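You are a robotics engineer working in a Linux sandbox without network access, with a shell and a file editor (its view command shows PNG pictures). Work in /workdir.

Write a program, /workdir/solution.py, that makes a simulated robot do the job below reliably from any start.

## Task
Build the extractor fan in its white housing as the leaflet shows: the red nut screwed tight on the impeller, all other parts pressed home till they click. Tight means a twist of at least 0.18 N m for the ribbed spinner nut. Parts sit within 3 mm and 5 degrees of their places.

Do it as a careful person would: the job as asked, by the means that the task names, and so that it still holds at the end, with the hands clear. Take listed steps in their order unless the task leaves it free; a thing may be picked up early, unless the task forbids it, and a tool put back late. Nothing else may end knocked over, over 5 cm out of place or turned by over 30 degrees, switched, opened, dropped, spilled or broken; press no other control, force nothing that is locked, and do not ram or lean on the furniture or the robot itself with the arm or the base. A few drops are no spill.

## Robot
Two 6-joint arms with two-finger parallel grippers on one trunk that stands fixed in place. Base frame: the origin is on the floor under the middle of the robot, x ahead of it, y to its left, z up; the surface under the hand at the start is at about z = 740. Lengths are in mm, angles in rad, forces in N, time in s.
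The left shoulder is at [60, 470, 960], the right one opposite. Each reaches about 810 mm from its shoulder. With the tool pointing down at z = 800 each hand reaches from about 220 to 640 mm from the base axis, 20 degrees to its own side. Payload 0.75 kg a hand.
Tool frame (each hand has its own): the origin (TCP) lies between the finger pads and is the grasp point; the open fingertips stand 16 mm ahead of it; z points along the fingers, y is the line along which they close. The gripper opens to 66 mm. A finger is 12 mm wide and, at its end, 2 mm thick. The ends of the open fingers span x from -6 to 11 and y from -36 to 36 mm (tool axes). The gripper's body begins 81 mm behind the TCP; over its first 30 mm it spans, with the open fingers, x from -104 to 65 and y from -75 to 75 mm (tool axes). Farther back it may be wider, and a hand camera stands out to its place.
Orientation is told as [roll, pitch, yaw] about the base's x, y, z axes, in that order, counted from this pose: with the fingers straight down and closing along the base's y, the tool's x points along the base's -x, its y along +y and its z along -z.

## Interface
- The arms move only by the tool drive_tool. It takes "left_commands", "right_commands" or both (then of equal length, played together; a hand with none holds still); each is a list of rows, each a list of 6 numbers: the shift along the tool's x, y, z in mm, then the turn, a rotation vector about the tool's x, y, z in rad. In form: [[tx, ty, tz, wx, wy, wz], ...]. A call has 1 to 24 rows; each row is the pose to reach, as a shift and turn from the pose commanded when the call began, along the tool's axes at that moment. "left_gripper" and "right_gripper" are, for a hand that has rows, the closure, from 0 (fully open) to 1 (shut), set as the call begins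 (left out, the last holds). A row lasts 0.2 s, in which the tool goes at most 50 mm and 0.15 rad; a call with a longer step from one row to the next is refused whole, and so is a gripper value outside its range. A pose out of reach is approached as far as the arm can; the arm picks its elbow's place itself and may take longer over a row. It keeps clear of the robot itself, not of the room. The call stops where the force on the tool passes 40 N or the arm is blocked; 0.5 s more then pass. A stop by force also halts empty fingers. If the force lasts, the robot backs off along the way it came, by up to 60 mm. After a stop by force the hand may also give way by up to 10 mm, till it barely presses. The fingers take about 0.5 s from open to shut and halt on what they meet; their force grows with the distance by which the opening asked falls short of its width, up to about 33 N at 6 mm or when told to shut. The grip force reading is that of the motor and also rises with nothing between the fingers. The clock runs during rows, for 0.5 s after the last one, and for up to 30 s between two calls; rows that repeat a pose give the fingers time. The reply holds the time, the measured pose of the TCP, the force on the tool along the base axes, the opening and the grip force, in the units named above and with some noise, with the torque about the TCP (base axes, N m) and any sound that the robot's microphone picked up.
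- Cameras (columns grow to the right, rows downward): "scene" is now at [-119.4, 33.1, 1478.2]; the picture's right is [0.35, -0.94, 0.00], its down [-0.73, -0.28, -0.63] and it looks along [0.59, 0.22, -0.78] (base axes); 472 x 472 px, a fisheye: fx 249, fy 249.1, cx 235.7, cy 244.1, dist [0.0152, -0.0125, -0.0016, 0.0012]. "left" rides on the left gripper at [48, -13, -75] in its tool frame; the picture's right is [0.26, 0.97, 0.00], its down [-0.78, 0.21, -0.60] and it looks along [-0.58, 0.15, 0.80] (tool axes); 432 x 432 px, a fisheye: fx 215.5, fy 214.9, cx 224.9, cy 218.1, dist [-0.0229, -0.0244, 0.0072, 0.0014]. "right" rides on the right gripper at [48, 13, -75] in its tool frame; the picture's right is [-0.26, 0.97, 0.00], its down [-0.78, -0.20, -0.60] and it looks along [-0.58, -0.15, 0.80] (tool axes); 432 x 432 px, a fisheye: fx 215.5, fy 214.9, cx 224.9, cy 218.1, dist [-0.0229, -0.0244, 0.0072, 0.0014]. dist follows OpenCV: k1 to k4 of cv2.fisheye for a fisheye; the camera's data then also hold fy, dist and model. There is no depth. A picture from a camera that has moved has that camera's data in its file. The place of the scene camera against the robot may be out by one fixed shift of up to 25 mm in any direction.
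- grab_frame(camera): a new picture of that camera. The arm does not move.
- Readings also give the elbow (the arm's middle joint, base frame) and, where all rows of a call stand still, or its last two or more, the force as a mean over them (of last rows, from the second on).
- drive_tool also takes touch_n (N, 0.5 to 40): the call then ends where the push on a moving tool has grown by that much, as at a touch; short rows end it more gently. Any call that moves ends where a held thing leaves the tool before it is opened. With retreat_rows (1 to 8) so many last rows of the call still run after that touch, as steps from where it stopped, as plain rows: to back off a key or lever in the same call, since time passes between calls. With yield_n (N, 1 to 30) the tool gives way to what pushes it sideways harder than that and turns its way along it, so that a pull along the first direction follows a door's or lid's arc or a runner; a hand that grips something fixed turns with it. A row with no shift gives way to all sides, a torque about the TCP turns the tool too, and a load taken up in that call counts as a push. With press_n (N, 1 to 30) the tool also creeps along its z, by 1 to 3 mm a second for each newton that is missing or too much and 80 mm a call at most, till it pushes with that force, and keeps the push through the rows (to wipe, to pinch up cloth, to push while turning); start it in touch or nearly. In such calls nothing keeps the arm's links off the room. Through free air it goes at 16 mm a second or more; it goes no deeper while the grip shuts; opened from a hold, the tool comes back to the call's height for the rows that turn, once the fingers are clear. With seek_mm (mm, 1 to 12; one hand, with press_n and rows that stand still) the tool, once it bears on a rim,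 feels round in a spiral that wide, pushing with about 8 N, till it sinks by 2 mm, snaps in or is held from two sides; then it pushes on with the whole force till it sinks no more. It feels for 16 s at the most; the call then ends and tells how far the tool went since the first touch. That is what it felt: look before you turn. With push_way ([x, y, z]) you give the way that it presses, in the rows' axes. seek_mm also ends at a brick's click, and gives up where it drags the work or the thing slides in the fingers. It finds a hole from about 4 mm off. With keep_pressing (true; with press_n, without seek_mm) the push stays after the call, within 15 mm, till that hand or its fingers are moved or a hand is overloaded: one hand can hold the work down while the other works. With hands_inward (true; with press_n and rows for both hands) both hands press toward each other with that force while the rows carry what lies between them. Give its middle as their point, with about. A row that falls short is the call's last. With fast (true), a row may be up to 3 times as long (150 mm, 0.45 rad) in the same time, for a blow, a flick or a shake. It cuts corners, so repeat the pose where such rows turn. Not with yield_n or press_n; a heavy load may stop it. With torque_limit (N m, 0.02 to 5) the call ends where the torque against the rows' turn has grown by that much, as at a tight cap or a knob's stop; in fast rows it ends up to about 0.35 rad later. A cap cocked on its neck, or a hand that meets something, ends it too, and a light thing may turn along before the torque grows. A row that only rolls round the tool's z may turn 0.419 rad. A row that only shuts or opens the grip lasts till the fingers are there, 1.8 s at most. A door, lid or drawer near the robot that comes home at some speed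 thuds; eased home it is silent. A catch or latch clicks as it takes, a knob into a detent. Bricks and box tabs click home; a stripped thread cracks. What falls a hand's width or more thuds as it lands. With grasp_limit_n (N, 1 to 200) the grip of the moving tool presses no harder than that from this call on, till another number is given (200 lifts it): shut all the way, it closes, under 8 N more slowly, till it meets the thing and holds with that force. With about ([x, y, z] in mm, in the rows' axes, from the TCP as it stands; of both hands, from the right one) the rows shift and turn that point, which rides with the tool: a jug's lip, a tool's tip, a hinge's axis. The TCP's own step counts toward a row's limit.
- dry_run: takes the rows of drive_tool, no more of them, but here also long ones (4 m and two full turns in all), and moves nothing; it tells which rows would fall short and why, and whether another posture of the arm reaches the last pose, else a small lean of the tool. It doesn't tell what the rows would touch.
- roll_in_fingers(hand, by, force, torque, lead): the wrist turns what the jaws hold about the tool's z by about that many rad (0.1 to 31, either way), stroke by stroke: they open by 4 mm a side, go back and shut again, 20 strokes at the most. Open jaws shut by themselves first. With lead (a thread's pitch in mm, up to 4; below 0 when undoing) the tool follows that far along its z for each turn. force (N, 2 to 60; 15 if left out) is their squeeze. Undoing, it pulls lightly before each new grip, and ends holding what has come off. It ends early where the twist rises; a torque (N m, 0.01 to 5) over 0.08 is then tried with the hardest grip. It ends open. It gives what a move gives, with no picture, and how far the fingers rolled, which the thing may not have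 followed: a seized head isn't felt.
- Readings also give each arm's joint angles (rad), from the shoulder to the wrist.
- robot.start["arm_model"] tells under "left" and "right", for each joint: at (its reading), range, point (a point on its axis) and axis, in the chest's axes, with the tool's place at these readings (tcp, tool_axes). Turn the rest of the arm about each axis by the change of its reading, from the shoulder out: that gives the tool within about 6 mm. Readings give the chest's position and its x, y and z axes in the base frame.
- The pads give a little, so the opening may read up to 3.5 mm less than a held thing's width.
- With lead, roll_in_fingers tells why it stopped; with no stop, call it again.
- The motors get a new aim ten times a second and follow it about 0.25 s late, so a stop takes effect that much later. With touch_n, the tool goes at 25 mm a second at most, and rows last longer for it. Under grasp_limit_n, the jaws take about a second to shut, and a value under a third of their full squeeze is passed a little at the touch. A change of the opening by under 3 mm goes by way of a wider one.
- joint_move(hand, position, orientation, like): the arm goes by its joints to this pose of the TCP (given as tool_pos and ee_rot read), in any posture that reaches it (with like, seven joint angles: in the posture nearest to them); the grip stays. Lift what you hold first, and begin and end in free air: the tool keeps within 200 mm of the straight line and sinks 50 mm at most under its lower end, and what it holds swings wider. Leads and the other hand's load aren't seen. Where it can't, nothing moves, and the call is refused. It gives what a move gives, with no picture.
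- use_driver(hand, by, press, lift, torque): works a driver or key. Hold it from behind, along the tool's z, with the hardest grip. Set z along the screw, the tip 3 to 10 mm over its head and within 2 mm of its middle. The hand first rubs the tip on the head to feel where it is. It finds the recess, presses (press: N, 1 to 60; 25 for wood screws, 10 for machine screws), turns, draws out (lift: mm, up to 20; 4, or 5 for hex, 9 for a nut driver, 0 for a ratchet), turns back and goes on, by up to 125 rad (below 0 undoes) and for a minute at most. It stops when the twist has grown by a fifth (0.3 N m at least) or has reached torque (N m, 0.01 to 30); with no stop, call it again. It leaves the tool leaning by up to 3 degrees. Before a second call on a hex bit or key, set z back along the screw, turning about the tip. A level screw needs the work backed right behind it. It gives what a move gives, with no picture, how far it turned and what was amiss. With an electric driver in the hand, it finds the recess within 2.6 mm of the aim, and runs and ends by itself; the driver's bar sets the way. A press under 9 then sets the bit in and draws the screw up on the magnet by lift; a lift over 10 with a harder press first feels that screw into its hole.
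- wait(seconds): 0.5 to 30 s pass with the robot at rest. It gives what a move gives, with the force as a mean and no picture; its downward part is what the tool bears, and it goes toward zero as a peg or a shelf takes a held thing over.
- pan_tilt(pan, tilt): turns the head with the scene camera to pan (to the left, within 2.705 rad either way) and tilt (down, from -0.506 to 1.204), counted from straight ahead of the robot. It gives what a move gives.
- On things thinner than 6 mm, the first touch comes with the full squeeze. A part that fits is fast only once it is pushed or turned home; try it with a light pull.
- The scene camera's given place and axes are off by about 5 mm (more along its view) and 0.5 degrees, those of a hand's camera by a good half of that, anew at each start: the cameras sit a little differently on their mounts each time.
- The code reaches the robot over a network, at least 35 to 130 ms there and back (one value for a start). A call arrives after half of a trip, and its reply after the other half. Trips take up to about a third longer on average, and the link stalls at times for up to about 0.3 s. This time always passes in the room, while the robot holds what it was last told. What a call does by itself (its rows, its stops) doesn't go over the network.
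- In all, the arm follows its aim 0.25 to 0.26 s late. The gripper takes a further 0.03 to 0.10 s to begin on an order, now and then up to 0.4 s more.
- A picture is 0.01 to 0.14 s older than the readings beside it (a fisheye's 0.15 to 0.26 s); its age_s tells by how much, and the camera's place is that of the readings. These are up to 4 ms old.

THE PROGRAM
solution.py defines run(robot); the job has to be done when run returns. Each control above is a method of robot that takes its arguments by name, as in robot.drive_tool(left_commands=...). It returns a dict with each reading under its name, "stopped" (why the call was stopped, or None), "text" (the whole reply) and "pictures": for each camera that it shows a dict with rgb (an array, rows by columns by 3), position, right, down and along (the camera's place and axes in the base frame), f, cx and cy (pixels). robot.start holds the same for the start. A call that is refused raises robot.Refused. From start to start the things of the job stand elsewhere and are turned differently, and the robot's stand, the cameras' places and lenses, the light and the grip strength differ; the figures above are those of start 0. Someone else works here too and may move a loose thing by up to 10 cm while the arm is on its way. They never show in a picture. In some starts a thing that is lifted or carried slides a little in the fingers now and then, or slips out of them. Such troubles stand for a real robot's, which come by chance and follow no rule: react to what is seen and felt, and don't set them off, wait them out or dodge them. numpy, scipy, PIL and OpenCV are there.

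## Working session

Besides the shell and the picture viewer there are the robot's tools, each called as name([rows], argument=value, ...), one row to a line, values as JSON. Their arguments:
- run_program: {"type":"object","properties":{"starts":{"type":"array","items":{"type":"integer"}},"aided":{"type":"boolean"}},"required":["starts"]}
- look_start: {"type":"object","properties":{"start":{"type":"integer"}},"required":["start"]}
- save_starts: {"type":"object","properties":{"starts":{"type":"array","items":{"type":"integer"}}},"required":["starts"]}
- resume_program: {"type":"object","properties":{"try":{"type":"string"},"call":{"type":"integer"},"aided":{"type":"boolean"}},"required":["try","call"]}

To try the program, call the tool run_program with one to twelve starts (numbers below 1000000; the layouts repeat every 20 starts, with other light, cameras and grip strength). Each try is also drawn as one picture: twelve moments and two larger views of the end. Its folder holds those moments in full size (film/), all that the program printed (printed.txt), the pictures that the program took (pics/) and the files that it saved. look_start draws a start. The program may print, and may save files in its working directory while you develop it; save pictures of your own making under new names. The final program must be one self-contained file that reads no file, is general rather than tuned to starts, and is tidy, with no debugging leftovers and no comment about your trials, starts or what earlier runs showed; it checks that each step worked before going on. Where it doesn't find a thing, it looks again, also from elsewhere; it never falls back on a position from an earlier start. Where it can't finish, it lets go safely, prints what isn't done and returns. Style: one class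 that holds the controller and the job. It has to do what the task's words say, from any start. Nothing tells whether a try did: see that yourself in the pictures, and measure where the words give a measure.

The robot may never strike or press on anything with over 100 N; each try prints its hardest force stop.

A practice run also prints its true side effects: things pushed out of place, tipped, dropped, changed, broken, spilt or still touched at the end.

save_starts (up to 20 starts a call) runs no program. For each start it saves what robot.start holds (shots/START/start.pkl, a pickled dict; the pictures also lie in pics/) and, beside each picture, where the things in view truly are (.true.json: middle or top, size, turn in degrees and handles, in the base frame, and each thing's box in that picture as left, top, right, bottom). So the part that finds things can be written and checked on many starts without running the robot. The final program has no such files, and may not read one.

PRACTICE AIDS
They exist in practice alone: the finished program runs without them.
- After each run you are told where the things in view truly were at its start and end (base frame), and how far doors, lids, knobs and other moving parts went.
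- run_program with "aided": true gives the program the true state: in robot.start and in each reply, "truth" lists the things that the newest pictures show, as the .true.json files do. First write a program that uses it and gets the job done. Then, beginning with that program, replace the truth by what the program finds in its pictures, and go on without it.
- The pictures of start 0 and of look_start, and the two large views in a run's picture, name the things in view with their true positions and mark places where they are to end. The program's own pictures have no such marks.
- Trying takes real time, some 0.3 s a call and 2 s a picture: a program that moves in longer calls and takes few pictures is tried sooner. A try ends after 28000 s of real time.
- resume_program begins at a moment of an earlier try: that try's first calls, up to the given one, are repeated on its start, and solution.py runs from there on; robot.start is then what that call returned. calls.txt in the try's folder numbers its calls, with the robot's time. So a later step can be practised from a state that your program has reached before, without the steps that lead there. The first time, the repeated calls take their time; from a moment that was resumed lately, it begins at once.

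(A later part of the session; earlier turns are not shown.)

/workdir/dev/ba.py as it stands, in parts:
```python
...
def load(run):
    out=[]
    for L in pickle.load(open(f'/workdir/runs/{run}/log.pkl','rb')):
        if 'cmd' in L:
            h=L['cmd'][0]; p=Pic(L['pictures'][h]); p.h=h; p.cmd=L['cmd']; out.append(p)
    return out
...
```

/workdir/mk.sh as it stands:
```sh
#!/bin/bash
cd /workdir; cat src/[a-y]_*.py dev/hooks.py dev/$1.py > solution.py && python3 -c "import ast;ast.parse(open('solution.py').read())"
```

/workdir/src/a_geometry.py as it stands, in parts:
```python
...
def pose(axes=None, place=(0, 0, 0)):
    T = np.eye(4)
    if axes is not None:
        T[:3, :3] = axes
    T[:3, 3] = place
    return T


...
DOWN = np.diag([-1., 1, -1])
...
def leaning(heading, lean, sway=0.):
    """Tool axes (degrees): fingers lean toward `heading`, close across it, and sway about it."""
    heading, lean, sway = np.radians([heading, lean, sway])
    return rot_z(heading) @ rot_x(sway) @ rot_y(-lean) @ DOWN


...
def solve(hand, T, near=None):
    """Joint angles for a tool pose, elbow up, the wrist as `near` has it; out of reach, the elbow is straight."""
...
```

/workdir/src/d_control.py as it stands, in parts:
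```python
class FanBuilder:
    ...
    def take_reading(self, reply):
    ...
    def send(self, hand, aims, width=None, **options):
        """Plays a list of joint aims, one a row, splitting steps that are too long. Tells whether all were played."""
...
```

```bash
cd /workdir; cat src/d_control.py dev/hooks.py dev/e4.py
```

```text
class FanBuilder:
    """Calibrates and drives the two soft arms, finds the parts and puts the fan together."""

    def __init__(self, robot):
        self.robot = robot
        self.heard = ''
        self.arms = {hand: Record(offset=np.zeros(6), mount=MOUNT[hand], told_mount=None, q=None, aim=None,
                                  lag=np.array([[-4, -34, -8, -3, -10, -4], [4, 8, 16, 3, 3, 4]]) * 1e-3,
                                  way=np.zeros(6), fix=np.eye(4), load=None) for hand in HANDS}
        self.housing = shift(575, 0, TABLE + PLATE)
        self.sightings = []
        self.take_reading(robot.start)
        for arm in self.arms.values():
            arm.aim = arm.q.copy()

    # ------------------------------------------------------------ readings and true poses

    def take_reading(self, reply):
        self.reply = reply
        for hand, arm in self.arms.items():
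            axes = Rotation.from_euler('xyz', reply[hand + '_ee_rot']).as_matrix() @ DOWN
            coarse = np.delete(reply[hand + '_joint angles'], 2) * [-SIDE[hand], 1, 1, -1, 1, -1]
            arm.q = solve(hand, pose(axes, reply[hand + '_tool_pos']), coarse)
            arm.width = reply[hand + '_grip_width']
            arm.squeeze = reply[hand + '_finger_force']

    def true_angles(self, hand, q, offset=None):
        return q + (self.arms[hand].offset if offset is None else offset) + SAG * weight_torque(hand, q)

    def tool(self, hand):
        """Where the tool truly is."""
        return forward(hand, self.true_angles(hand, self.arms[hand].q))

    def motor_angles(self, hand, T, near=None):
        """The readings at which the tool truly has pose T."""
        true = solve(hand, T, near)
        return true - self.arms[hand].offset - SAG * weight_torque(hand, true)

    def reachable(self, hand, T, spare=.03):
        q = self.motor_angles(hand, T)
        return bool((q > LOWEST + spare).all() and (q < HIGHEST - spare).all() and q[4] > .25 and abs(q[3]) < 2.4)

    # ------------------------------------------------------------ moving

    def send(self, hand, aims, width=None, **options):
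        """Plays a list of joint aims, one a row, splitting steps that are too long. Tells whether all were played."""
        arm = self.arms[hand]
        path, last = [], arm.aim
        for aim in aims:
            aim = np.clip(aim, LOWEST, HIGHEST)
            gap = to_twist(inverse(forward(hand, last)) @ forward(hand, aim))
            rows = int(max(norm(gap[:3]) / 44, norm(gap[3:]) / .13, abs(aim - last).max() / .2)) + 1
            path += [last + (aim - last) * (k + 1) / rows for k in range(rows)]
            last = aim
        if width is not None:
            options[hand + '_gripper'] = float(np.clip(1 - width / OPENING, 0, 1))
        for first in range(0, len(path), 24):
            back, part = inverse(forward(hand, arm.aim)), path[first:first + 24]
            options[hand + '_commands'] = [to_twist(back @ forward(hand, aim)).tolist() for aim in part]
            self.take_reading(self.robot.drive_tool(**options))
            self.heard += self.reply['text']
            if self.reply['stopped']:
                arm.aim = arm.q.copy()
                return False
            arm.aim = part[-1]
        return True

    def follow(self, hand, path, width=None, rest=1):
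        """Takes the joints along a path, leading each by the lag that its friction causes in that direction."""
        arm = self.arms[hand]
        start = last = arm.q
        lead, way, aims = arm.aim - arm.q, np.zeros(6), []
        for q in path:
            moving = abs(q - last) > 2e-4
            way = np.where(moving, np.sign(q - last), way)
            lead = np.where(moving, np.where(way > 0, arm.lag[1], arm.lag[0]), lead)
            aims.append(q + lead)
            last = np.where(moving, q, last)
        done = self.send(hand, aims + aims[-1:] * rest, width)
        if done:
            for joint in np.flatnonzero(way):
                lag = arm.lag[int(way[joint] > 0)]
                lag[joint] += .8 * np.clip(arm.aim[joint] - arm.q[joint] - lag[joint], -.012, .012)
        return done

    def move(self, hand, goal, speed=25., width=None):
        """Straight to a true pose, at `speed` mm a row."""
        start, q = self.tool(hand), self.arms[hand].q
        gap = to_twist(inverse(start) @ goal)
        rows = int(max(norm(gap[:3]) / speed, norm(gap[3:]) / (speed * .004))) + 1
        path = []
        for k in range(rows):
            q = self.motor_angles(hand, between(start, goal, (k + 1) / rows), q)
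            path.append(q)
        return self.follow(hand, path, width)

    def settle(self, hand, goal, within=.4, point=(0, 0, 0), tries=8):
        """Creeps till `point` (tool frame) is where the goal has it; joints that are near enough stay put."""
        arm = self.arms[hand]
        for _ in range(tries):
            now = self.tool(hand)
            miss = np.r_[apply(goal, point) - apply(now, point), to_twist(goal @ inverse(now))[3:] * 70]
            self.note('settle', hand, miss, arm.lag * 1e3)
            if norm(miss[:2]) < within and abs(miss[2]) < 1.5 * within and norm(miss[3:]) < 1.5 * within:
                return True
            slope = jacobian(hand, arm.q)
            slope[:3] += np.cross(slope[3:].T, now[:3, :3] @ point).T
            slope[3:] *= 70
            free = np.ones(6, bool)
            for _ in range(2):
                change = np.zeros(6)
                change[free] = np.linalg.solve(slope[:, free].T @ slope[:, free] + 300 * np.eye(free.sum()),
                                               slope[:, free].T @ miss)
                free &= abs(change) * norm(slope.T) > .4 * within
            if not self.follow(hand, [arm.q + change * free]):
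                return False
        return False

    def travel(self, hand, goal, width=None, speed=35.):
        """By the joints to a true pose, never lower than the straight way there."""
        start, end = self.arms[hand].q, self.motor_angles(hand, goal)
        low, high = self.tool(hand)[2, 3], goal[2, 3]
        gap = to_twist(inverse(self.tool(hand)) @ goal)
        rows = int(max(norm(gap[:3]) / speed, max(norm(gap[3:]), abs(end - start).max()) / (speed * .0035))) + 1
        path = []
        for part in (np.arange(rows) + 1) / rows:
            q = start + (end - start) * part
            T = forward(hand, self.true_angles(hand, q))
            sunk = low + (high - low) * part - T[2, 3]
            path.append(self.motor_angles(hand, shift(z=sunk) @ T, q) if sunk > 0 else q)
        return self.follow(hand, path, width)

    def set_jaws(self, hand, width, rows=3, **options):
        return self.send(hand, [self.arms[hand].aim] * rows, width, **options)

    # ------------------------------------------------------------ seeing and calibrating

    def look(self, hand):
        """A picture from a hand, with the camera's true pose and the fingers as things that hide others."""
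        arm = self.arms[hand]
        picture = make_picture(self.robot.grab_frame(camera=hand)['pictures'][hand])
        picture.hand, picture.q, picture.width = hand, arm.q.copy(), arm.width
        self.place_camera(picture)
        self.note('picture', picture)
        return picture

    def place_camera(self, picture):
        picture.tool = forward(picture.hand, self.true_angles(picture.hand, picture.q))
        picture.pose = picture.tool @ self.arms[picture.hand].mount
        picture.blockers = [(body, picture.tool, 2.5) for body in finger_bodies(picture.width)]

    def viewpoint(self, hand, target, distance, axes):
        """The tool pose with these axes whose camera looks at `target` from that far."""
        camera = pose(axes) @ self.arms[hand].mount
        return pose(axes, target - distance * camera[:3, 2] - camera[:3, 3])

    def sight_housing(self, picture, rough):
        """Fits the housing in a picture and keeps the camera's pose against it for the calibration."""
        T, loose = self.housing, np.array([30, 30, 30, .2, .2, .2])
        if rough:
            edges, pixels = slide_into_place(picture, HOUSING, T, 44, (-.1, -.05, 0, .05, .1), (.92, 1, 1.08))
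            if pixels is None:
                return False
            T = pose_from_pixels(picture, edges.points, pixels, T, np.array([3, 3, 3, .006, .006, .006]))
        found = fit([picture], HOUSING, T, loose, (10, 7, 5, 3, 2, 2) if rough else (6, 4, 2.5, 2))
        self.note('housing', picture.hand, found.share, found.count)
        if found.share < .55 or found.count < 80:
            return False
        noise = np.linalg.inv(found.information + np.diag(loose ** -2)) + np.diag([.2] * 3 + [.001] * 3) ** 2
        self.sightings.append(Record(hand=picture.hand, q=picture.q, seen=inverse(picture.pose) @ found.pose,
                                     whiten=np.linalg.cholesky(np.linalg.inv(noise)).T))
        return True

    def calibrate(self):
        """Fits joint offsets, camera mounts and the housing's pose to all sightings."""
        spread = np.r_[30, 30, 4, .05, np.tile([.03, .01, .02, .08, .08, .08, 2.5, 2.5, 2.5, .006, .006, .006], 2)]
        sagged = [self.true_angles(s.hand, s.q, 0.) for s in self.sightings]

        def unpack(x):
            housing = pose(rot_z(x[3]), x[:3] + [575, 0, TABLE + PLATE])
            return housing, {hand: (x[at:at + 6], MOUNT[hand] @ from_twist(x[at + 6:at + 12]))
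                             for hand, at in zip(HANDS, (4, 16))}

        def errors(x):
            housing, arms = unpack(x)
            return np.array([s.whiten @ to_twist(inverse(forward(s.hand, q + arms[s.hand][0]) @ arms[s.hand][1] @ s.seen)
                                                 @ housing) for s, q in zip(self.sightings, sagged)])

        x, trust = np.zeros(len(spread)), np.ones(len(self.sightings))
        for turn in range(6):
            error = errors(x)
            slope = np.stack([(errors(x + nudge) - error) * 1e3 for nudge in np.diag(spread) * 1e-3], -1)
            if turn > 1:
                trust = 1 / np.sqrt(1 + norm(error) ** 2 / 8)
            slope = (slope * trust[:, None, None]).reshape(-1, len(x))
            pull = slope.T @ (error * trust[:, None]).ravel() + x / spread
            x = x - spread * np.linalg.solve(slope.T @ slope + np.eye(len(x)), pull)
        self.housing, arms = unpack(x)
        for hand, arm in self.arms.items():
            arm.offset, arm.mount = arms[hand]
        self.note('calibrated', x[:4], np.degrees(x[4:10]), x[10:13], np.degrees(x[16:22]), x[22:25], norm(error))

    def rest_pose(self, hand):
        return pose(leaning(-20 * SIDE[hand], 10), [400, 330 * SIDE[hand], 980])

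    def learn_arms(self):
        """Looks at the housing from many sides with each hand, and calibrates on that."""
        views = ((40, 20, 0, 300), (5, 15, 10, 260), (40, 25, 0, 190), (75, 20, -10, 230), (40, 5, -25, 220),
                 (10, 30, 0, 170), (45, 35, 20, 210), (70, 10, 15, 190), (35, 10, 0, 170))
        for hand in HANDS:
            self.travel(hand, self.rest_pose(hand), OPENING)
        for hand in HANDS:
            side = SIDE[hand]
            for number, (heading, lean, sway, distance) in enumerate(views):
                goal = self.viewpoint(hand, self.housing[:3, 3], distance, leaning(-side * heading, lean, side * sway))
                goal[2, 3] = max(goal[2, 3], TABLE + PLATE + 70)
                while not self.reachable(hand, goal):
                    goal[:2, 3] += 5 * unit(SHOULDER[hand] - goal[:3, 3])[:2]
                self.travel(hand, goal)
                if self.sight_housing(self.look(hand), rough=number < 5):
                    self.calibrate()
            self.travel(hand, self.rest_pose(hand))


import pickle as _pickle, traceback as _tb, time as _time
np.set_printoptions(precision=2,suppress=True,linewidth=220,legacy='1.25')
_LOG=open('log.txt','w'); _PICS=[]
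def _fmt(a):
    if isinstance(a,np.ndarray) and a.shape==(4,4): return 'T'+str(np.round(np.r_[a[:3,3],np.degrees(to_twist(a)[3:])],1))
    if isinstance(a,(float,np.floating)): return '%.2f'%a
    return str(a).replace('\n','')
def _note(self,*a):
    if a[0]=='picture':
        p=a[1]; p.index=len(_PICS); _PICS.append(p); a=('picture',p.index,p.hand)
    _LOG.write('%.1f c%d '%(self.reply['time'],getattr(self.robot,'n',0))+' '.join(_fmt(x) for x in a)+'\n'); _LOG.flush()
FanBuilder.note=_note
class _Count:
    def __init__(s,r): s._r=r; s.n=0; s.start=r.start; s.Refused=r.Refused; s.replies=[]
    def __getattr__(s,k):
        f=getattr(s._r,k)
        def g(**kw):
            r=f(**kw); s.n+=1
            s.replies.append((k,kw,{a:b for a,b in r.items() if a!='pictures'}))
            extra=[l for l in r['text'].split('\n') if not any(l.startswith(w) for w in ('left','right','time','chest','head','taken','stops so'))]
            if extra: _LOG.write('   c%d !! %s\n'%(s.n,' | '.join(extra)))
            return r
        return g
def _dump(b):
    pics=[{k:(v.astype(np.uint8) if k=='rgb' else v) for k,v in vars(p).items() if not k.startswith('_')} for p in _PICS]
    _pickle.dump(dict(pics=pics,replies=b.robot.replies,state={k:v for k,v in vars(b).items() if k not in('robot','reply','heard')}),open('dump.pkl','wb'))
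def run(robot):
    b=FanBuilder(_Count(robot))
    try: experiment(b)
    except Exception: _LOG.write(_tb.format_exc()); print(_tb.format_exc()[-600:])
    _LOG.flush(); _dump(b)
def experiment(b):
    b.learn_arms()
    rng=np.random.default_rng(0); h='left'
    for c,R in (([575,0,870],leaning(-42,38)),([500,200,850],leaning(-30,20))):
        T=pose(R,c); b.travel(h,T); b.note('NEW'); b.settle(h,T)
        for i in range(6):
            T=pose(R,c+rng.uniform(-3,3,3)); b.note('NEW'); b.settle(h,T)
    H=b.housing[:3,3]
    for hand,tgt,views in (('left',H+[0,0,-40],[(-40,15,170),(-20,0,170)]),('left',[433,157,780],[(-40,0,130),(-40,35,110),(0,25,110),(-80,20,110)]),('left',[629,205,755],[(-25,10,120),(-25,30,110),(10,20,120)]),('left',[558,331,760],[(5,0,150),(-85,15,130),(-85,35,130)]),
       ('right',[512,-214,782],[(-25,0,170),(65,10,170),(20,10,170),(65,0,130)]),('right',[580,-434,748],[(0,10,110),(-30,30,100)]),('right',[575,-363,752],[(-10,10,130),(-60,20,120)]),('right',[700,-290,752],[(15,25,130),(0,35,130),(40,35,130)])):
        for hd,ln,d in views:
            g=b.viewpoint(hand,np.array(tgt,float),d,leaning(hd,ln))
            if tgt[2]==782 or tgt is not None and tgt[2]>760 and tgt[2]!=780: g[2,3]=max(g[2,3],815 if tgt[2]==782 else 840)
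            while not b.reachable(hand,g) and g[0,3]>300: g[:2,3]+=5*unit(SHOULDER[hand]-g[:3,3])[:2]
            b.move(hand,shift(z=max(0,880-b.tool(hand)[2,3]))@b.tool(hand)); b.travel(hand,shift(z=max(0,880-g[2,3]))@g); b.move(hand,g); b.settle(hand,g,3,tries=1); b.look(hand)
        if tgt[1] in (331,-290): b.move(hand,shift(z=80)@b.tool(hand)); b.travel(hand,b.rest_pose(hand))
    for h in HANDS:
        T=pose(leaning(0,0),[300,SIDE[h]*200,900]); b.travel(h,T)
        for w in (66,50,35,20,8): b.set_jaws(h,w); b.look(h)
```

```bash
cd /workdir; cat dev/zoom.py dev/sheet.py dev/geo.py; ls runs runs/006_start0; cat shots/0/*scene*.true.json 2>/dev/null | head -100; ls shots/0 shots/0/pics
```

```text
import cv2,numpy as np
def zoom(img,x0,y0,x1,y1,s,pts=None,step=10,lines=None):
    c=cv2.resize(img[y0:y1,x0:x1],None,fx=s,fy=s,interpolation=cv2.INTER_CUBIC)
    for x in range((x0+step-1)//step*step,x1,step):
        u=int((x-x0+.5)*s); cv2.line(c,(u,0),(u,6),(0,0,255),1)
        if x%(2*step)==0: cv2.putText(c,str(x),(u-12,18),0,.4,(0,0,255))
    for y in range((y0+step-1)//step*step,y1,step):
        v=int((y-y0+.5)*s); cv2.line(c,(0,v),(6,v),(0,0,255),1)
        if y%(2*step)==0: cv2.putText(c,str(y),(8,v+4),0,.4,(0,0,255))
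    if pts is not None:
        for P,col in pts:
            for u,v in P:
                if np.isfinite(u) and abs(u)<1e4 and abs(v)<1e4: cv2.circle(c,(int((u-x0+.5)*s*16-8),int((v-y0+.5)*s*16-8)),14,col,-1,cv2.LINE_AA,4)
    return c
def tile(ims,cols):
    h=max(i.shape[0] for i in ims); w=max(i.shape[1] for i in ims)
    ims=[cv2.copyMakeBorder(i,0,h-i.shape[0],0,w-i.shape[1],0) for i in ims]
    while len(ims)%cols: ims.append(ims[0]*0)
    return np.vstack([np.hstack(ims[i:i+cols]) for i in range(0,len(ims),cols)])
import sys,cv2,numpy as np,glob
# usage: sheet.py run cols scale idx...
run=sys.argv[1]; cols=int(sys.argv[2]); sc=float(sys.argv[3])
d=glob.glob(f'/workdir/runs/{run}*')[0]
fs=sorted(glob.glob(d+'/pics/*.png'))
sel=[fs[int(i)] for i in sys.argv[4:]] if len(sys.argv)>4 else fs
ims=[]
for f in sel:
    im=cv2.imread(f); im=cv2.resize(im,(int(432*sc),int(432*sc)),interpolation=cv2.INTER_CUBIC)
    if 'scene' not in f: im=im[::-1,::-1].copy()
    cv2.putText(im,f"{fs.index(f)}:"+f.split('/')[-1][:-4],(2,14),0,.5,(0,255,255)); ims.append(im)
while len(ims)%cols: ims.append(ims[0]*0)
cv2.imwrite('/workdir/v/a.png',np.vstack([np.hstack(ims[i:i+cols]) for i in range(0,len(ims),cols)]))
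print(len(fs))
import numpy as np, cv2, json, pickle
from scipy.spatial.transform import Rotation as Rot
def camR(p): return np.array([p['right'],p['down'],p['along']],float).T
def project(p,X):
    X=np.atleast_2d(np.asarray(X,float))
    c=(X-np.asarray(p['position']))@camR(p)
    r=np.hypot(c[:,0],c[:,1]); th=np.arctan2(r,c[:,2]); k=p['dist']; t2=th*th
    d=th*(1+t2*(k[0]+t2*(k[1]+t2*(k[2]+t2*k[3]))))/np.maximum(r,1e-9)
    return np.stack([p['cx']+p['f']*d*c[:,0],p['cy']+p['fy']*d*c[:,1]],1)
def rays(p,uv):
    uv=np.atleast_2d(np.asarray(uv,float))
    a=(uv[:,0]-p['cx'])/p['f']; b=(uv[:,1]-p['cy'])/p['fy']; d=np.hypot(a,b); th=d.copy(); k=p['dist']
    for _ in range(10):
        t2=th*th; th=d/(1+t2*(k[0]+t2*(k[1]+t2*(k[2]+t2*k[3]))))
    s=np.sin(th)/np.maximum(d,1e-9)
    return np.stack([a*s,b*s,np.cos(th)],1)@camR(p).T
def onz(p,uv,z):
    r=rays(p,uv); o=np.asarray(p['position'])
    return o+r*((z-o[2])/r[:,2])[:,None]
def ortho(p,img,z,x0,x1,y0,y1,s):
    xs=np.arange(x1,x0,-1/s); ys=np.arange(y1,y0,-1/s)
    Y,X=np.meshgrid(ys,xs); P=np.stack([X,Y,np.full_like(X,z)],-1).reshape(-1,3)
    uv=project(p,P).reshape(*X.shape,2).astype(np.float32)
    return cv2.remap(img,uv[...,0],uv[...,1],cv2.INTER_CUBIC)
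def load(path):
    p=json.load(open(path+'.json')); p['bgr']=cv2.imread(path+'.png'); p['rgb']=p['bgr'][...,::-1].copy(); return p
runs:
002_start1
003_start0
004_start0
004_start1
004_start2
005_start0
006_start0

runs/006_start0:
calls.txt
dump.pkl
film
film.png
log.txt
pics
printed.txt
solution.py
shots/0:
pics
start.pkl

shots/0/pics:
000_left.json
000_left.png
000_left.true.json
000_right.json
000_right.png
000_right.true.json
000_scene.json
000_scene.png
000_scene.true.json
```

View /workdir/start0/pics/000_scene.png

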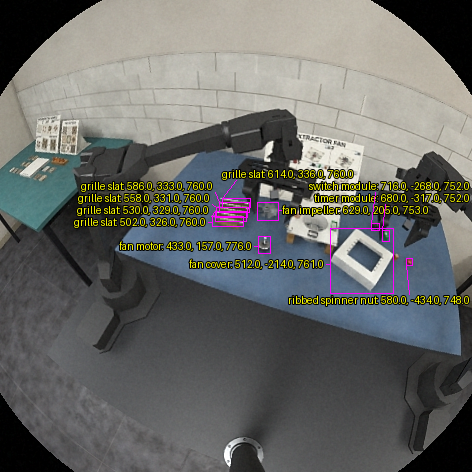

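```bash
cd /workdir; rm -f v/*; ls runs/006_start0/pics/*.png | wc -l; cat shots/0/pics/000_scene.true.json | head -c 1800; python3 dev/sheet.py 006 3 1 18 19 20 21 22 23 24 25 26
```

```text
39
{"time_s": 0.0, "things": [{"name": "fan impeller", "centre": [629.0, 205.0, 753.0], "size": [91.0, 93.0, 26.0], "yaw": -88.0, "tilt": 0, "foot_top_z": [740.0, 766.0], "box": [257, 202, 278, 220]}, {"name": "fan motor", "centre": [433.0, 157.0, 776.0], "size": [42.0, 42.0, 72.0], "yaw": -91.0, "tilt": 0, "foot_top_z": [740.0, 812.0], "box": [258, 236, 270, 253]}, {"name": "ribbed spinner nut", "centre": [580.0, -434.0, 748.0], "size": [26.0, 26.0, 16.0], "yaw": -77.0, "tilt": 0, "foot_top_z": [740.0, 756.0], "box": [406, 258, 412, 265]}, {"name": "capacitor", "centre": [575.0, -363.0, 752.0], "size": [18.0, 18.0, 25.0], "yaw": -86.0, "tilt": 0, "foot_top_z": [740.0, 765.0]}, {"name": "timer module", "centre": [680.0, -317.0, 752.0], "size": [16.0, 40.0, 25.0], "yaw": -70.0, "tilt": 0, "foot_top_z": [740.0, 765.0], "box": [382, 230, 389, 241]}, {"name": "switch module", "centre": [716.0, -268.0, 752.0], "size": [28.0, 18.0, 24.0], "yaw": -90.0, "tilt": 0, "foot_top_z": [740.0, 764.0], "box": [371, 223, 379, 230]}, {"name": "fan cover", "centre": [512.0, -214.0, 761.0], "size": [184.0, 184.0, 42.0], "yaw": -115.0, "tilt": 0, "foot_top_z": [740.0, 782.0], "box": [330, 228, 393, 293]}, {"name": "grille slat", "centre": [502.0, 326.0, 760.0], "size": [127.0, 5.0, 20.0], "yaw": -85.0, "tilt": 0, "foot_top_z": [750.0, 770.0], "box": [212, 216, 243, 226]}, {"name": "grille slat", "centre": [530.0, 329.0, 760.0], "size": [127.0, 5.0, 20.0], "yaw": -85.0, "tilt": 0, "foot_top_z": [750.0, 770.0], "box": [215, 211, 246, 221]}, {"name": "grille slat", "centre": [558.0, 331.0, 760.0], "size":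 [127.0, 5.0, 20.0], "yaw": -85.0, "tilt": 0, "foot_top_z": [750.0, 770.0], "box": [216, 207, 247, 217]}, {"name": "grille slat", "centre": [586.0, 333.0, 760.0], "size": [127.0, 5.0, 20.0], "yaw39
```

View /workdir/v/a.png

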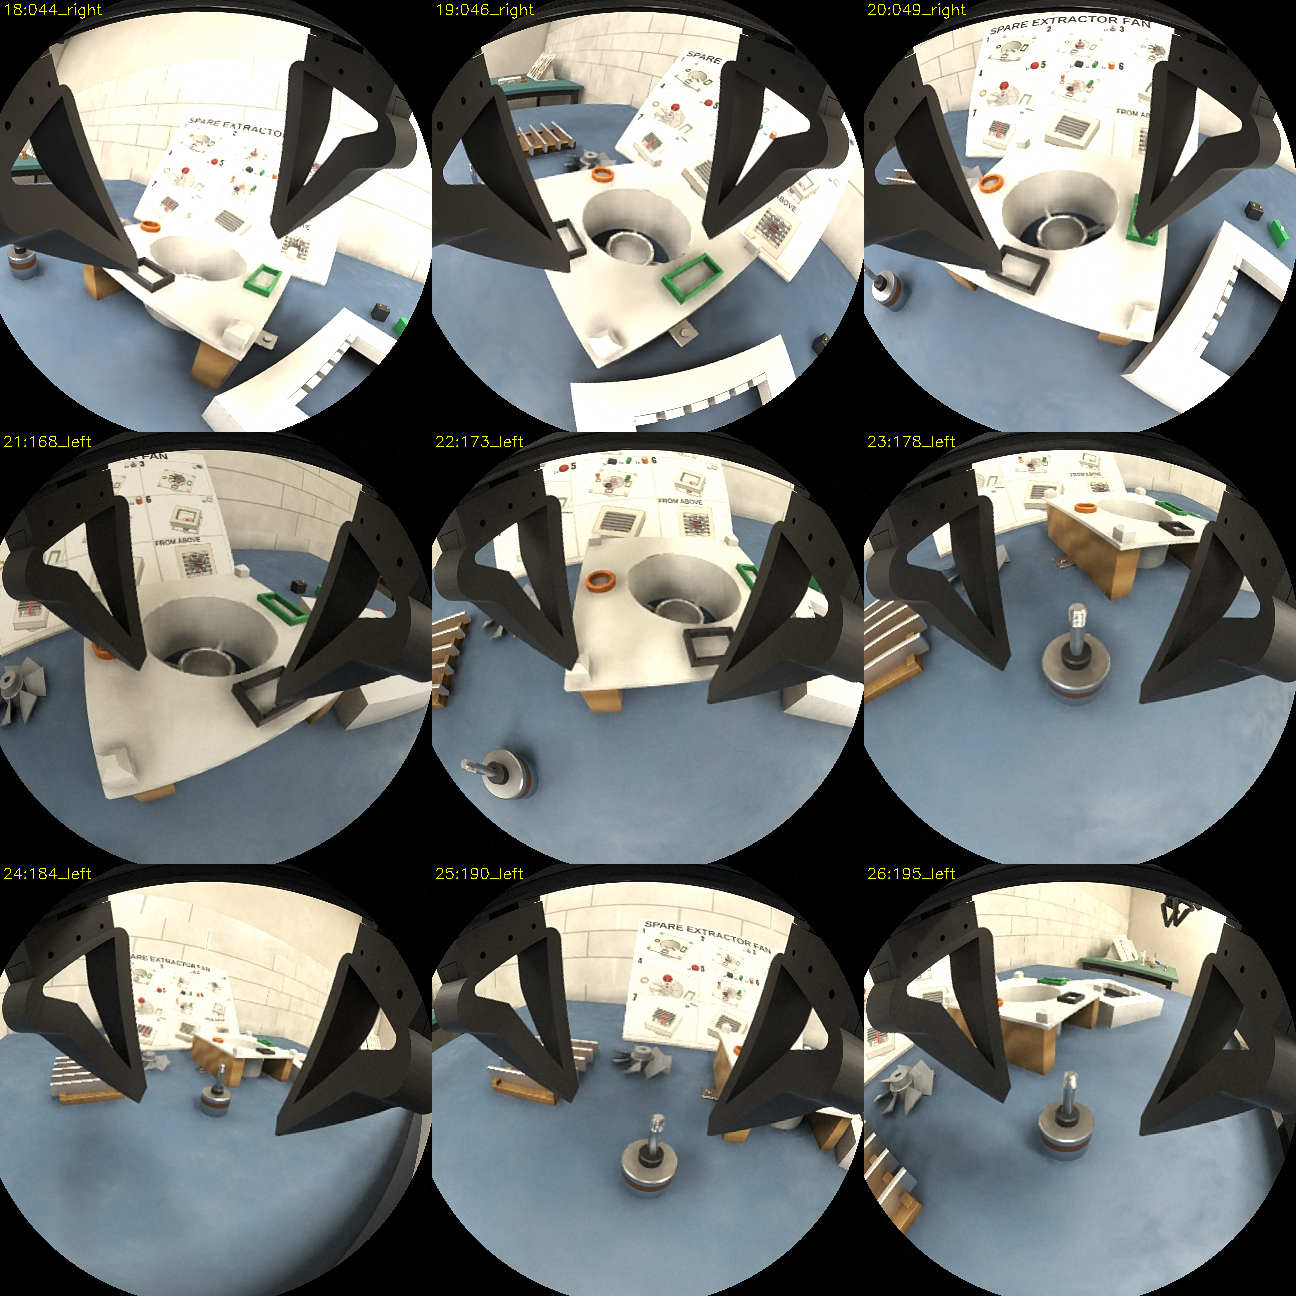

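```bash
cd /workdir; rm -f v/*; python3 dev/sheet.py 006 4 0.9 27 28 29 30 31 32 33 34 35 36 37 38
```

```text
39
```

View /workdir/v/a.png

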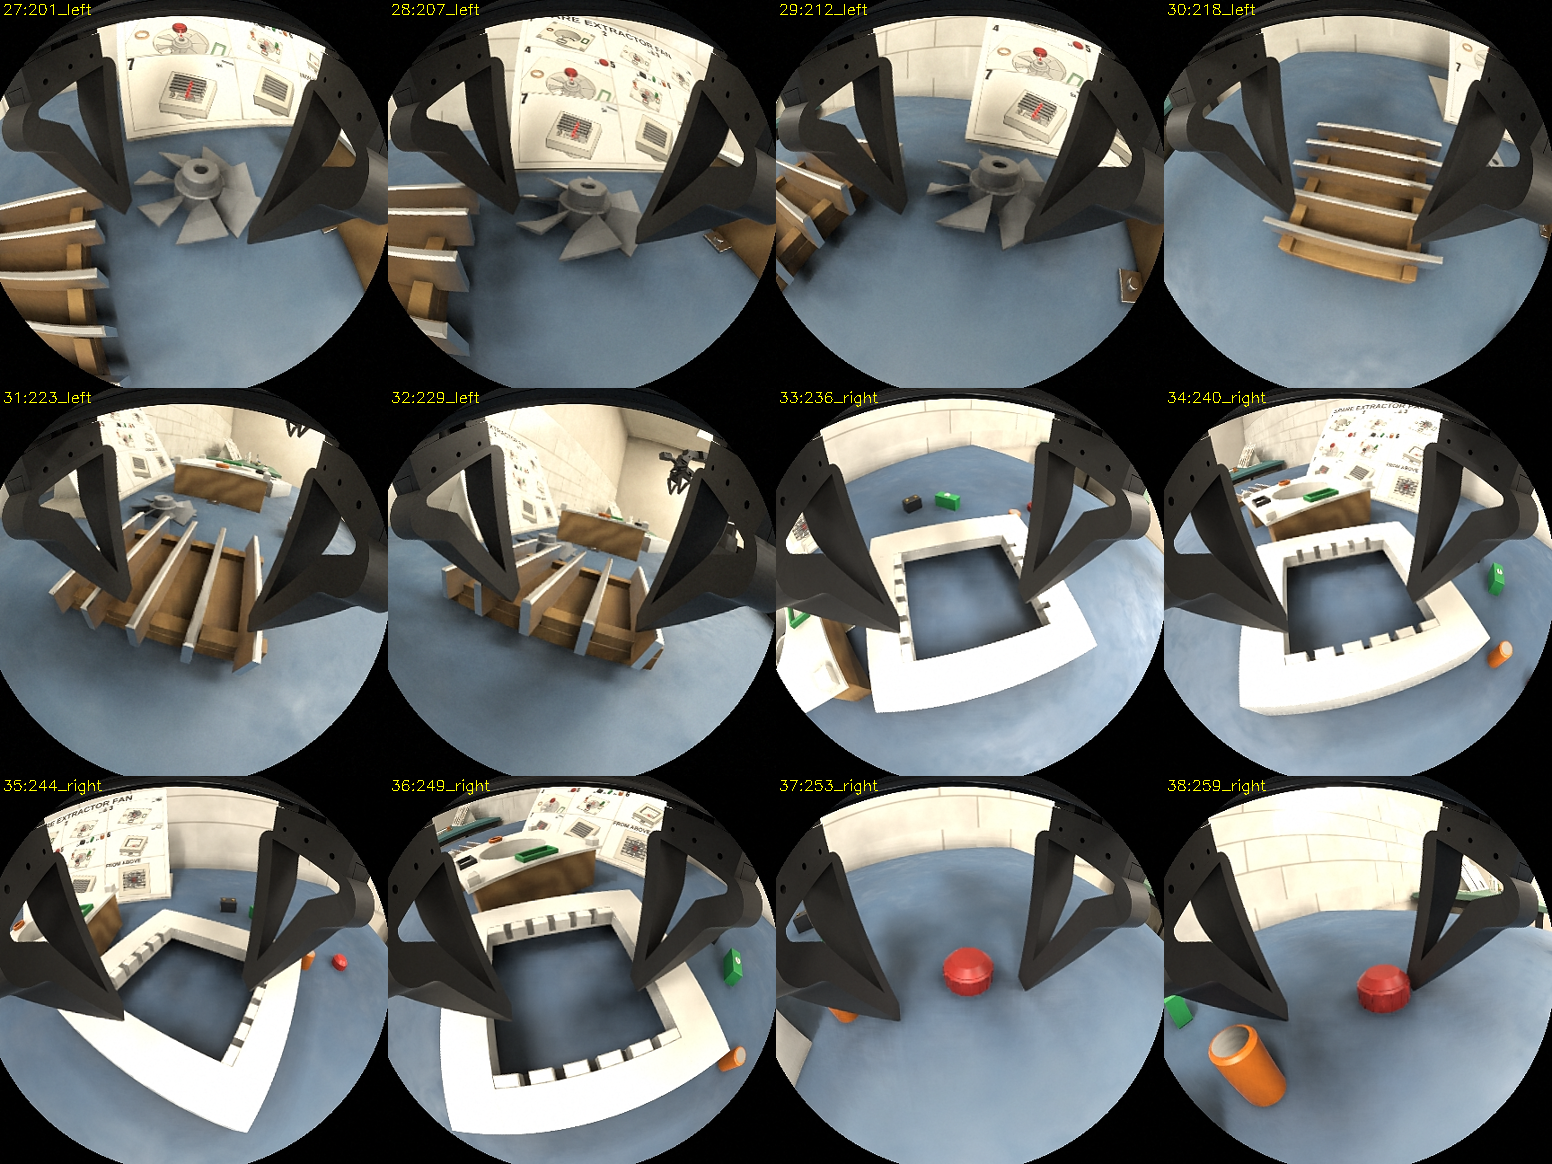

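```bash
cd /workdir; grep -n -E "NEW|settle" runs/006_start0/log.txt | sed -n 1,40p | cut -c1-200; python3 - <<'E'
import pickle
d=pickle.load(open('runs/006_start0/dump.pkl','rb'))
for k,kw,r in d['replies'][60:62]:
    print(k,kw); print(r)
E
head -5 runs/006_start0/calls.txt | cut -c1-300
```

```text
54:67.1 c41 NEW
55:67.1 c41 settle left [ 1.2  -1.57 -1.09 -0.44 -0.39 -0.24] [[ -2.6  -22.82   8.16  13.09 -15.21  -1.48] [ -4.11  -3.05   4.58  12.59 -10.92  -6.17]]
56:68.0 c42 settle left [-0.82  1.35 -1.99  0.02  0.48 -0.2 ] [[ -2.6  -22.82  15.05   6.63 -15.96  -1.48] [ -4.11  -4.75   4.58  12.59 -10.92  -0.64]]
57:69.0 c43 settle left [-0.03  3.49 -2.3   0.3   0.55  0.23] [[ -2.6  -26.01  15.05   5.81 -15.96  -1.48] [ -1.14  -4.75  13.74  12.59 -10.92  -1.18]]
58:70.0 c44 settle left [ 3.45  1.66  4.46 -0.17 -0.68  0.34] [[ -2.6  -28.32  15.05  12.67 -15.96  -1.48] [  1.54  -4.75   8.49  12.59  -9.52  -1.18]]
59:71.0 c45 settle left [ 1.61  0.42  3.41 -0.05 -0.33 -0.05] [[ -2.6  -29.78  10.11  12.67 -12.79  -1.48] [  3.45  -4.75   8.49  11.17  -9.52  -1.18]]
60:72.0 c46 settle left [ 0.07 -1.15  1.9  -0.2  -0.29  0.05] [[ -2.6  -31.32   9.97  12.67 -12.79  -1.48] [  2.16  -4.75   8.49  11.17 -12.46  -3.88]]
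61:73.0 c47 settle left [ 0.43  0.51  0.24 -0.13 -0.    0.02] [[ -1.26 -32.32  11.73  12.67 -14.5    0.94] [  2.16  -4.75   8.49   8.36 -12.46  -3.88]]
62:74.0 c48 settle left [-0.05  0.24 -0.17 -0.12 -0.    0.18] [[ -1.26 -33.48  11.73  12.67 -16.98   0.94] [  1.92  -4.75  11.5    8.36 -12.46  -3.88]]
63:74.0 c48 NEW
64:74.0 c48 settle left [ 0.77 -1.14 -2.93 -0.12 -0.    0.18] [[ -1.26 -33.48  11.73  12.67 -16.98   0.94] [  1.92  -4.75  11.5    8.36 -12.46  -3.88]]
65:75.0 c49 settle left [ 0.06 -0.44 -0.62 -0.22  0.19  0.56] [[ -1.83 -33.48  10.82  12.67 -18.22  -7.68] [  1.92  -3.26  11.5    8.36 -12.46  -3.88]]
66:76.0 c50 settle left [-0.17  0.03 -0.6   0.17  0.03 -0.08] [[ -1.76 -33.48   9.87  12.67 -18.22  -5.09] [  1.92  -2.26  11.5    7.61 -12.46  -3.88]]
67:77.0 c51 settle left [-0.39  0.62 -0.68  0.29  0.11 -0.18] [[ -1.76 -33.48  11.45  12.67 -18.22  -5.09] [  1.92  -2.74  11.5    7.61 -10.67  -3.88]]
68:78.0 c52 settle left [ 0.57  0.97 -0.83  0.3  -0.25 -0.05] [[ -1.76 -33.88  11.45  12.67 -18.22  -5.09] [  2.26  -2.74  14.46   7.61 -13.18  -4.1 ]]
69:79.0 c53 settle left [-1.19  1.85 -3.67  0.77  0.37  0.01] [[ -1.76 -33.88  11.45  12.67 -14.53  -5.09] [  2.07  -2.74  19.62  12.25 -13.18  -4.1 ]]
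70:80.1 c54 settle left [-0.24 -0.66  0.18 -0.12 -0.    0.1 ] [[ -1.76 -33.88  11.45  12.67 -14.53  -5.09] [  2.07  -2.46  18.72  11.62 -13.27  -4.1 ]]
71:81.1 c55 settle left [-0.25 -0.39  0.2  -0.22  0.06  0.01] [[ -1.64 -33.88  12.27  12.67 -14.53  -3.83] [  2.07  -2.97  18.72  11.62 -13.27  -4.1 ]]
72:82.1 c56 NEW
73:82.1 c56 settle left [-3.6   3.49  5.73 -0.04  0.11  0.16] [[ -1.64 -33.91  12.27  12.72 -12.05  -3.83] [  2.07  -2.97  17.06  11.62 -13.27  -4.1 ]]
74:83.1 c57 settle left [ 1.22 -0.64  7.76 -0.92 -0.63 -0.04] [[ -1.64 -40.9   12.27  12.72 -12.05  -0.12] [  2.07  -2.97  12.92  11.62 -13.27  -4.1 ]]
75:84.1 c58 settle left [ 0.6  -0.86  2.1  -0.78 -0.02  0.08] [[ -1.64 -41.98  12.27   6.32 -14.9   -0.12] [  3.02  -2.97  11.55  11.62 -13.27  -3.33]]
76:85.1 c59 settle left [-0.03 -0.67  1.32 -0.37 -0.   -0.3 ] [[ -1.64 -42.95  11.59   0.82 -15.82  -0.12] [  3.44  -2.97  11.55  11.62 -13.27  -3.33]]
77:86.1 c60 settle left [ 0.15  0.66  0.31  0.19  0.01 -0.22] [[ -1.64 -43.47  11.59   1.47 -13.19  -0.12] [  3.95  -2.97  11.55  11.62 -13.27  -0.78]]
78:87.1 c61 settle left [-0.06  0.77 -0.18  0.36  0.05 -0.28] [[ -1.64 -43.71  11.59   1.47 -13.19  -0.12] [  4.34  -2.97  11.25  11.62  -9.79   2.79]]
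79:88.4 c62 settle left [-0.35  0.67 -0.78  0.28  0.12 -0.22] [[ -1.64 -44.24  11.59   1.47 -13.19  -0.12] [  4.7   -2.97  11.25  11.62  -8.48   6.2 ]]
80:89.4 c63 settle left [-0.65  0.09 -1.49  0.46  0.16 -0.13] [[ -1.64 -41.97  11.59   1.47 -13.19  -0.12] [  3.53  -2.97   8.84  11.62  -3.56   5.06]]
81:90.4 c64 NEW
82:90.4 c64 settle left [ 3.22 -1.2  -2.73 -0.14  0.31  0.52] [[ -2.96 -41.97   9.02   1.47 -13.19  -0.12] [  3.53  -1.13   8.84  14.11  -1.98   5.06]]
83:91.4 c65 settle left [ 0.59 -3.12  2.76 -0.88 -0.01  0.23] [[ -2.96 -41.97   4.29   1.47 -13.19  -3.4 ] [  2.29  -0.39   8.84  14.11  -7.9    5.06]]
84:92.4 c66 settle left [ 2.08  0.26  1.73  0.22 -0.44  0.04] [[ -2.38 -41.97  -3.4    8.15 -10.69  -4.85] [  2.29   1.81   8.84  14.11  -7.9    5.06]]
85:93.4 c67 settle left [-0.92 -0.45 -0.93  0.32  0.11  0.11] [[ -2.38 -41.97  -2.99   8.15 -10.69  -4.85] [  0.46   2.44   8.84  18.27  -6.55   5.06]]
86:94.4 c68 settle left [-1.67 -1.23 -1.27 -0.03  0.55 -0.01] [[ -3.62 -41.97  -5.43   8.15 -10.69  -3.87] [  0.46   4.58   8.84  12.59  -2.18   5.06]]
87:95.4 c69 settle left [ 0.38  1.    0.39 -0.12 -0.    0.03] [[ -2.   -41.97   1.03   5.26 -10.69  -3.87] [  0.46   1.03   8.84  12.59  -6.84   5.06]]
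88:96.4 c70 settle left [ 0.69  1.02  0.18 -0.03 -0.07  0.12] [[ -2.   -42.99   1.03   5.26 -11.45  -3.87] [  1.44   1.03  10.42  12.59  -6.84   5.06]]
89:97.4 c71 settle left [-0.9  -0.24 -0.84  0.24 -0.    0.12] [[ -2.   -42.77   1.03   5.26 -10.27  -3.87] [ -0.44   1.03  11.3   12.59  -6.84   5.06]]
90:98.4 c72 NEW
91:98.4 c72 settle left [ 1.96 -0.54 -2.79  0.1  -0.16 -0.03] [[ -3.26 -42.77   1.03   5.26 -10.27  -4.62] [ -0.44   1.03   5.49  14.72  -3.84   5.06]]
92:99.4 c73 settle left [-1.36  1.06 -2.14  0.33  0.37  0.19] [[ -3.26 -42.77  10.41   5.26 -12.33  -4.62] [ -1.18  -1.72   5.49  18.19  -3.84   5.06]]
93:100.4 c74 settle left [-1.87  0.77 -6.43 -0.09  0.43  0.2 ] [[ -3.42 -43.41  10.41   5.26 -12.33  -6.41] [ -1.18  -1.72  15.09  14.89 -13.44   5.06]]
drive_tool {'left_commands': [[0.309251962129224, 0.5133247659479707, -0.23596301510855255, -0.000626142284142937, 0.0017533264332951425, 0.002995627036107733], [0.309251962129224, 0.5133247659479707, -0.23596301510855255, -0.000626142284142937, 0.0017533264332951425, 0.002995627036107733]]}
{'stopped': None, 'text': "time: 87.1\nleft_tool_pos: [573.7, -4.2, 874.2]\nleft_ee_rot: [-0.028, -0.7, -0.666]\nleft_force: [13.1, -13.0, -2.4]\nleft_moment: [0.25, 0.21, 0.05]\nleft_grip_width: 66.0\nleft_finger_force: 0.0\nleft_joint angles: [0.752, 0.937, 0.0, 0.843, -0.045, 0.663, 0.101]\nleft_elbow: [261.8, 280.0, 1089.0]\nright_tool_pos: [406.0, -327.3, 985.5]\nright_ee_rot: [0.014, -0.225, 0.316]\nright_force: [3.8, 1.8, -0.8]\nright_moment: [-0.03, 0.06, -0.04]\nright_grip_width: 66.0\nright_finger_force: 0.1\nright_joint angles: [0.393, -0.061, 0.0, 1.911, -0.003, 1.065, 0.077]\nright_elbow: [98.0, -454.0, 1263.0]\nleft joints allow a turn about the tool's z of: [3.142, -2.967]\nchest position: [-0.1, -0.0, 959.9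]\nchest axes: [[1.0, 0.0, 0.0], [0.0, 1.0, 0.0], [0.0, 0.0, 1.0]]\nhead pan, tilt: [0.361, 0.894]", 'time': 87.1, 'left_tool_pos': [573.7, -4.2, 874.2], 'left_ee_rot': [-0.028, -0.7, -0.666], 'left_force': [13.1, -13.0, -2.4], 'left_moment': [0.25, 0.21, 0.05], 'left_grip_width': 66.0, 'left_finger_force': 0.0, 'left_joint angles': [0.752, 0.937, 0.0, 0.843, -0.045, 0.663, 0.101], 'left_elbow': [261.8, 280.0, 1089.0], 'right_tool_pos': [406.0, -327.3, 985.5], 'right_ee_rot': [0.014, -0.225, 0.316], 'right_force': [3.8, 1.8, -0.8], 'right_moment': [-0.03, 0.06, -0.04], 'right_grip_width': 66.0, 'right_finger_force': 0.1, 'right_joint angles': [0.393, -0.061, 0.0, 1.911, -0.003, 1.065, 0.077], 'right_elbow': [98.0, -454.0, 1263.0], "left joints allow a turn about the tool's z of": [3.142, -2.967], 'chest position': [-0.1, -0.0, 959.9], 'chest axes': [[1.0, 0.0, 0.0], [0.0, 1.0, 0.0], [0.0, 0.0, 1.0]], 'head pan, tilt': [0.361, 0.894]}
drive_tool {'left_commands': [[0.38499089308015755, 0.46728416192928535, -0.18764087431668486, -0.0006774287060254499, 0.002685204429253442, 0.00411052835482609], [0.38499089308015755, 0.46728416192928535, -0.18764087431668486, -0.0006774287060254499, 0.002685204429253442, 0.00411052835482609]]}
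{'stopped': None, 'text': "time: 88.4\nleft_tool_pos: [574.0, -4.1, 874.8]\nleft_ee_rot: [-0.026, -0.7, -0.668]\nleft_force: [12.3, -11.3, -3.1]\nleft_moment: [0.04, -0.05, -0.02]\nleft_grip_width: 66.0\nleft_finger_force: 0.0\nleft_joint angles: [0.752, 0.937, 0.0, 0.843, -0.044, 0.663, 0.098]\nleft_elbow: [262.0, 281.1, 1090.1]\nright_tool_pos: [405.9, -327.3, 985.6]\nright_ee_rot: [0.014, -0.227, 0.316]\nright_force: [4.6, 1.7, -0.6]\nright_moment: [-0.03, 0.04, -0.02]\nright_grip_width: 66.0\nright_finger_force: 0.0\nright_joint angles: [0.393, -0.061, 0.0, 1.913, -0.003, 1.065, 0.077]\nright_elbow: [98.0, -454.0, 1263.0]\nleft joints allow a turn about the tool's z of: [3.142, -2.967]\nchest position: [-0.1, -0.0, 959.9]\nchest axes: [[1.0, 0.0, 0.0], [0.0, 1.0, 0.0], [0.0, 0.0, 1.0]]\nhead pan, tilt: [0.361, 0.894]", 'time': 88.4, 'left_tool_pos': [574.0, -4.1, 874.8], 'left_ee_rot': [-0.026, -0.7, -0.668], 'left_force': [12.3, -11.3, -3.1], 'left_moment': [0.04, -0.05, -0.02], 'left_grip_width': 66.0, 'left_finger_force': 0.0, 'left_joint angles': [0.752, 0.937, 0.0, 0.843, -0.044, 0.663, 0.098], 'left_elbow': [262.0, 281.1, 1090.1], 'right_tool_pos': [405.9, -327.3, 985.6], 'right_ee_rot': [0.014, -0.227, 0.316], 'right_force': [4.6, 1.7, -0.6], 'right_moment': [-0.03, 0.04, -0.02], 'right_grip_width': 66.0, 'right_finger_force': 0.0, 'right_joint angles': [0.393, -0.061, 0.0, 1.913, -0.003, 1.065, 0.077], 'right_elbow': [98.0, -454.0, 1263.0], "left joints allow a turn about the tool's z of": [3.142, -2.967], 'chest position': [-0.1, -0.0, 959.9], 'chest axes': [[1.0, 0.0, 0.0], [0.0, 1.0, 0.0], [0.0, 0.0, 1.0]], 'head pan, tilt': [0.361, 0.894]}
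1 2.6 s drive_tool
2 4.8 s drive_tool
3 7.2 s drive_tool
4 7.3 s grab_frame
5 10.6 s drive_tool
```

```bash
cd /workdir; cat > dev/e5.py <<'E'
def experiment(b):
    h='left'; arm=b.arms[h]
    def jm(T):
        e=Rotation.from_matrix(T[:3,:3]@DOWN).as_euler('xyz')
        r=b.robot.joint_move(hand=h,position=T[:3,3].tolist(),orientation=e.tolist()); b.take_reading(r); arm.aim=solve(h,T)
        b.note('JM',(arm.aim-arm.q)*1e3, r['left_tool_pos'])
    for T in (pose(leaning(-42,38),[575,0,900]),pose(leaning(-30,15),[450,200,900])):
        jm(T); a0=arm.aim.copy()
        for k in range(3):
            b.take_reading(b.robot.wait(seconds=1)); b.note('W',(arm.aim-a0)*1e3,(arm.q-a0)*1e3,b.reply['left_force'])
        amp=np.array([1.,4,3,1.5,2,1.5])*1e-3
        for s in list(range(1,9))+list(range(7,-11,-1))+list(range(-9,5)):
            b.send(h,[a0+amp*s*1.5]*2); b.note('S',(arm.aim-a0)*1e3,(arm.q-a0)*1e3,b.reply['left_force'],(np.delete(b.reply['left_joint angles'],2)*[-1,1,1,-1,1,-1]-a0)*1e3)
        for k in (0.5,0.5,1,2,4,8,16):
            b.take_reading(b.robot.wait(seconds=k)); b.note('W',(arm.aim-a0)*1e3,(arm.q-a0)*1e3,b.reply['left_force'])
E
./mk.sh e5
```

```text
(no output)
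```

run_program(starts=[0])

```text
start 0: the program ran to its end; ended at 166 s after 102 calls; force stops 0; side effects: none; picture: runs/007_start0/film.png
truly, at the start (base frame, mm): fan impeller middle [629.0, 205.0, 753.0], turned -88.0 degrees; fan motor middle [433.0, 157.0, 776.0], turned -91.0 degrees; ribbed spinner nut middle [580.0, -434.0, 748.0], turned -77.0 degrees; capacitor middle [575.0, -363.0, 752.0], turned -86.0 degrees; timer module middle [680.0, -317.0, 752.0], turned -70.0 degrees; switch module middle [716.0, -268.0, 752.0], turned -90.0 degrees; fan cover middle [512.0, -214.0, 761.0], turned -115.0 degrees; grille slat middle [502.0, 326.0, 760.0], turned -85.0 degrees; grille slat middle [530.0, 329.0, 760.0], turned -85.0 degrees; grille slat middle [558.0, 331.0, 760.0], turned -85.0 degrees; grille slat middle [586.0, 333.0, 760.0], turned -85.0 degrees; grille slat middle [614.0, 336.0, 760.0], turned -85.0 degrees
truly, at the end (base frame, mm): fan impeller middle [629.0, 205.0, 753.0], turned -88.0 degrees; fan motor middle [433.0, 157.0, 776.0], turned -91.0 degrees; ribbed spinner nut middle [580.0, -434.0, 748.0], turned -77.0 degrees; capacitor middle [575.0, -363.0, 752.0], turned -86.0 degrees; timer module middle [680.0, -317.0, 752.0], turned -70.0 degrees; switch module middle [716.0, -268.0, 752.0], turned -90.0 degrees; fan cover middle [512.0, -214.0, 761.0], turned -115.0 degrees; grille slat middle [502.0, 326.0, 760.0], turned -85.0 degrees; grille slat middle [530.0, 329.0, 760.0], turned -85.0 degrees; grille slat middle [558.0, 331.0, 760.0], turned -85.0 degrees; grille slat middle [586.0, 333.0, 760.0], turned -85.0 degrees; grille slat middle [614.0, 336.0, 760.0], turned -85.0 degrees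; slat stand middle [558.0, 331.0, 748.0], turned -85.0 degrees; leaflet middle [835.0, 65.0, 873.0], turned -82.0 degrees
```

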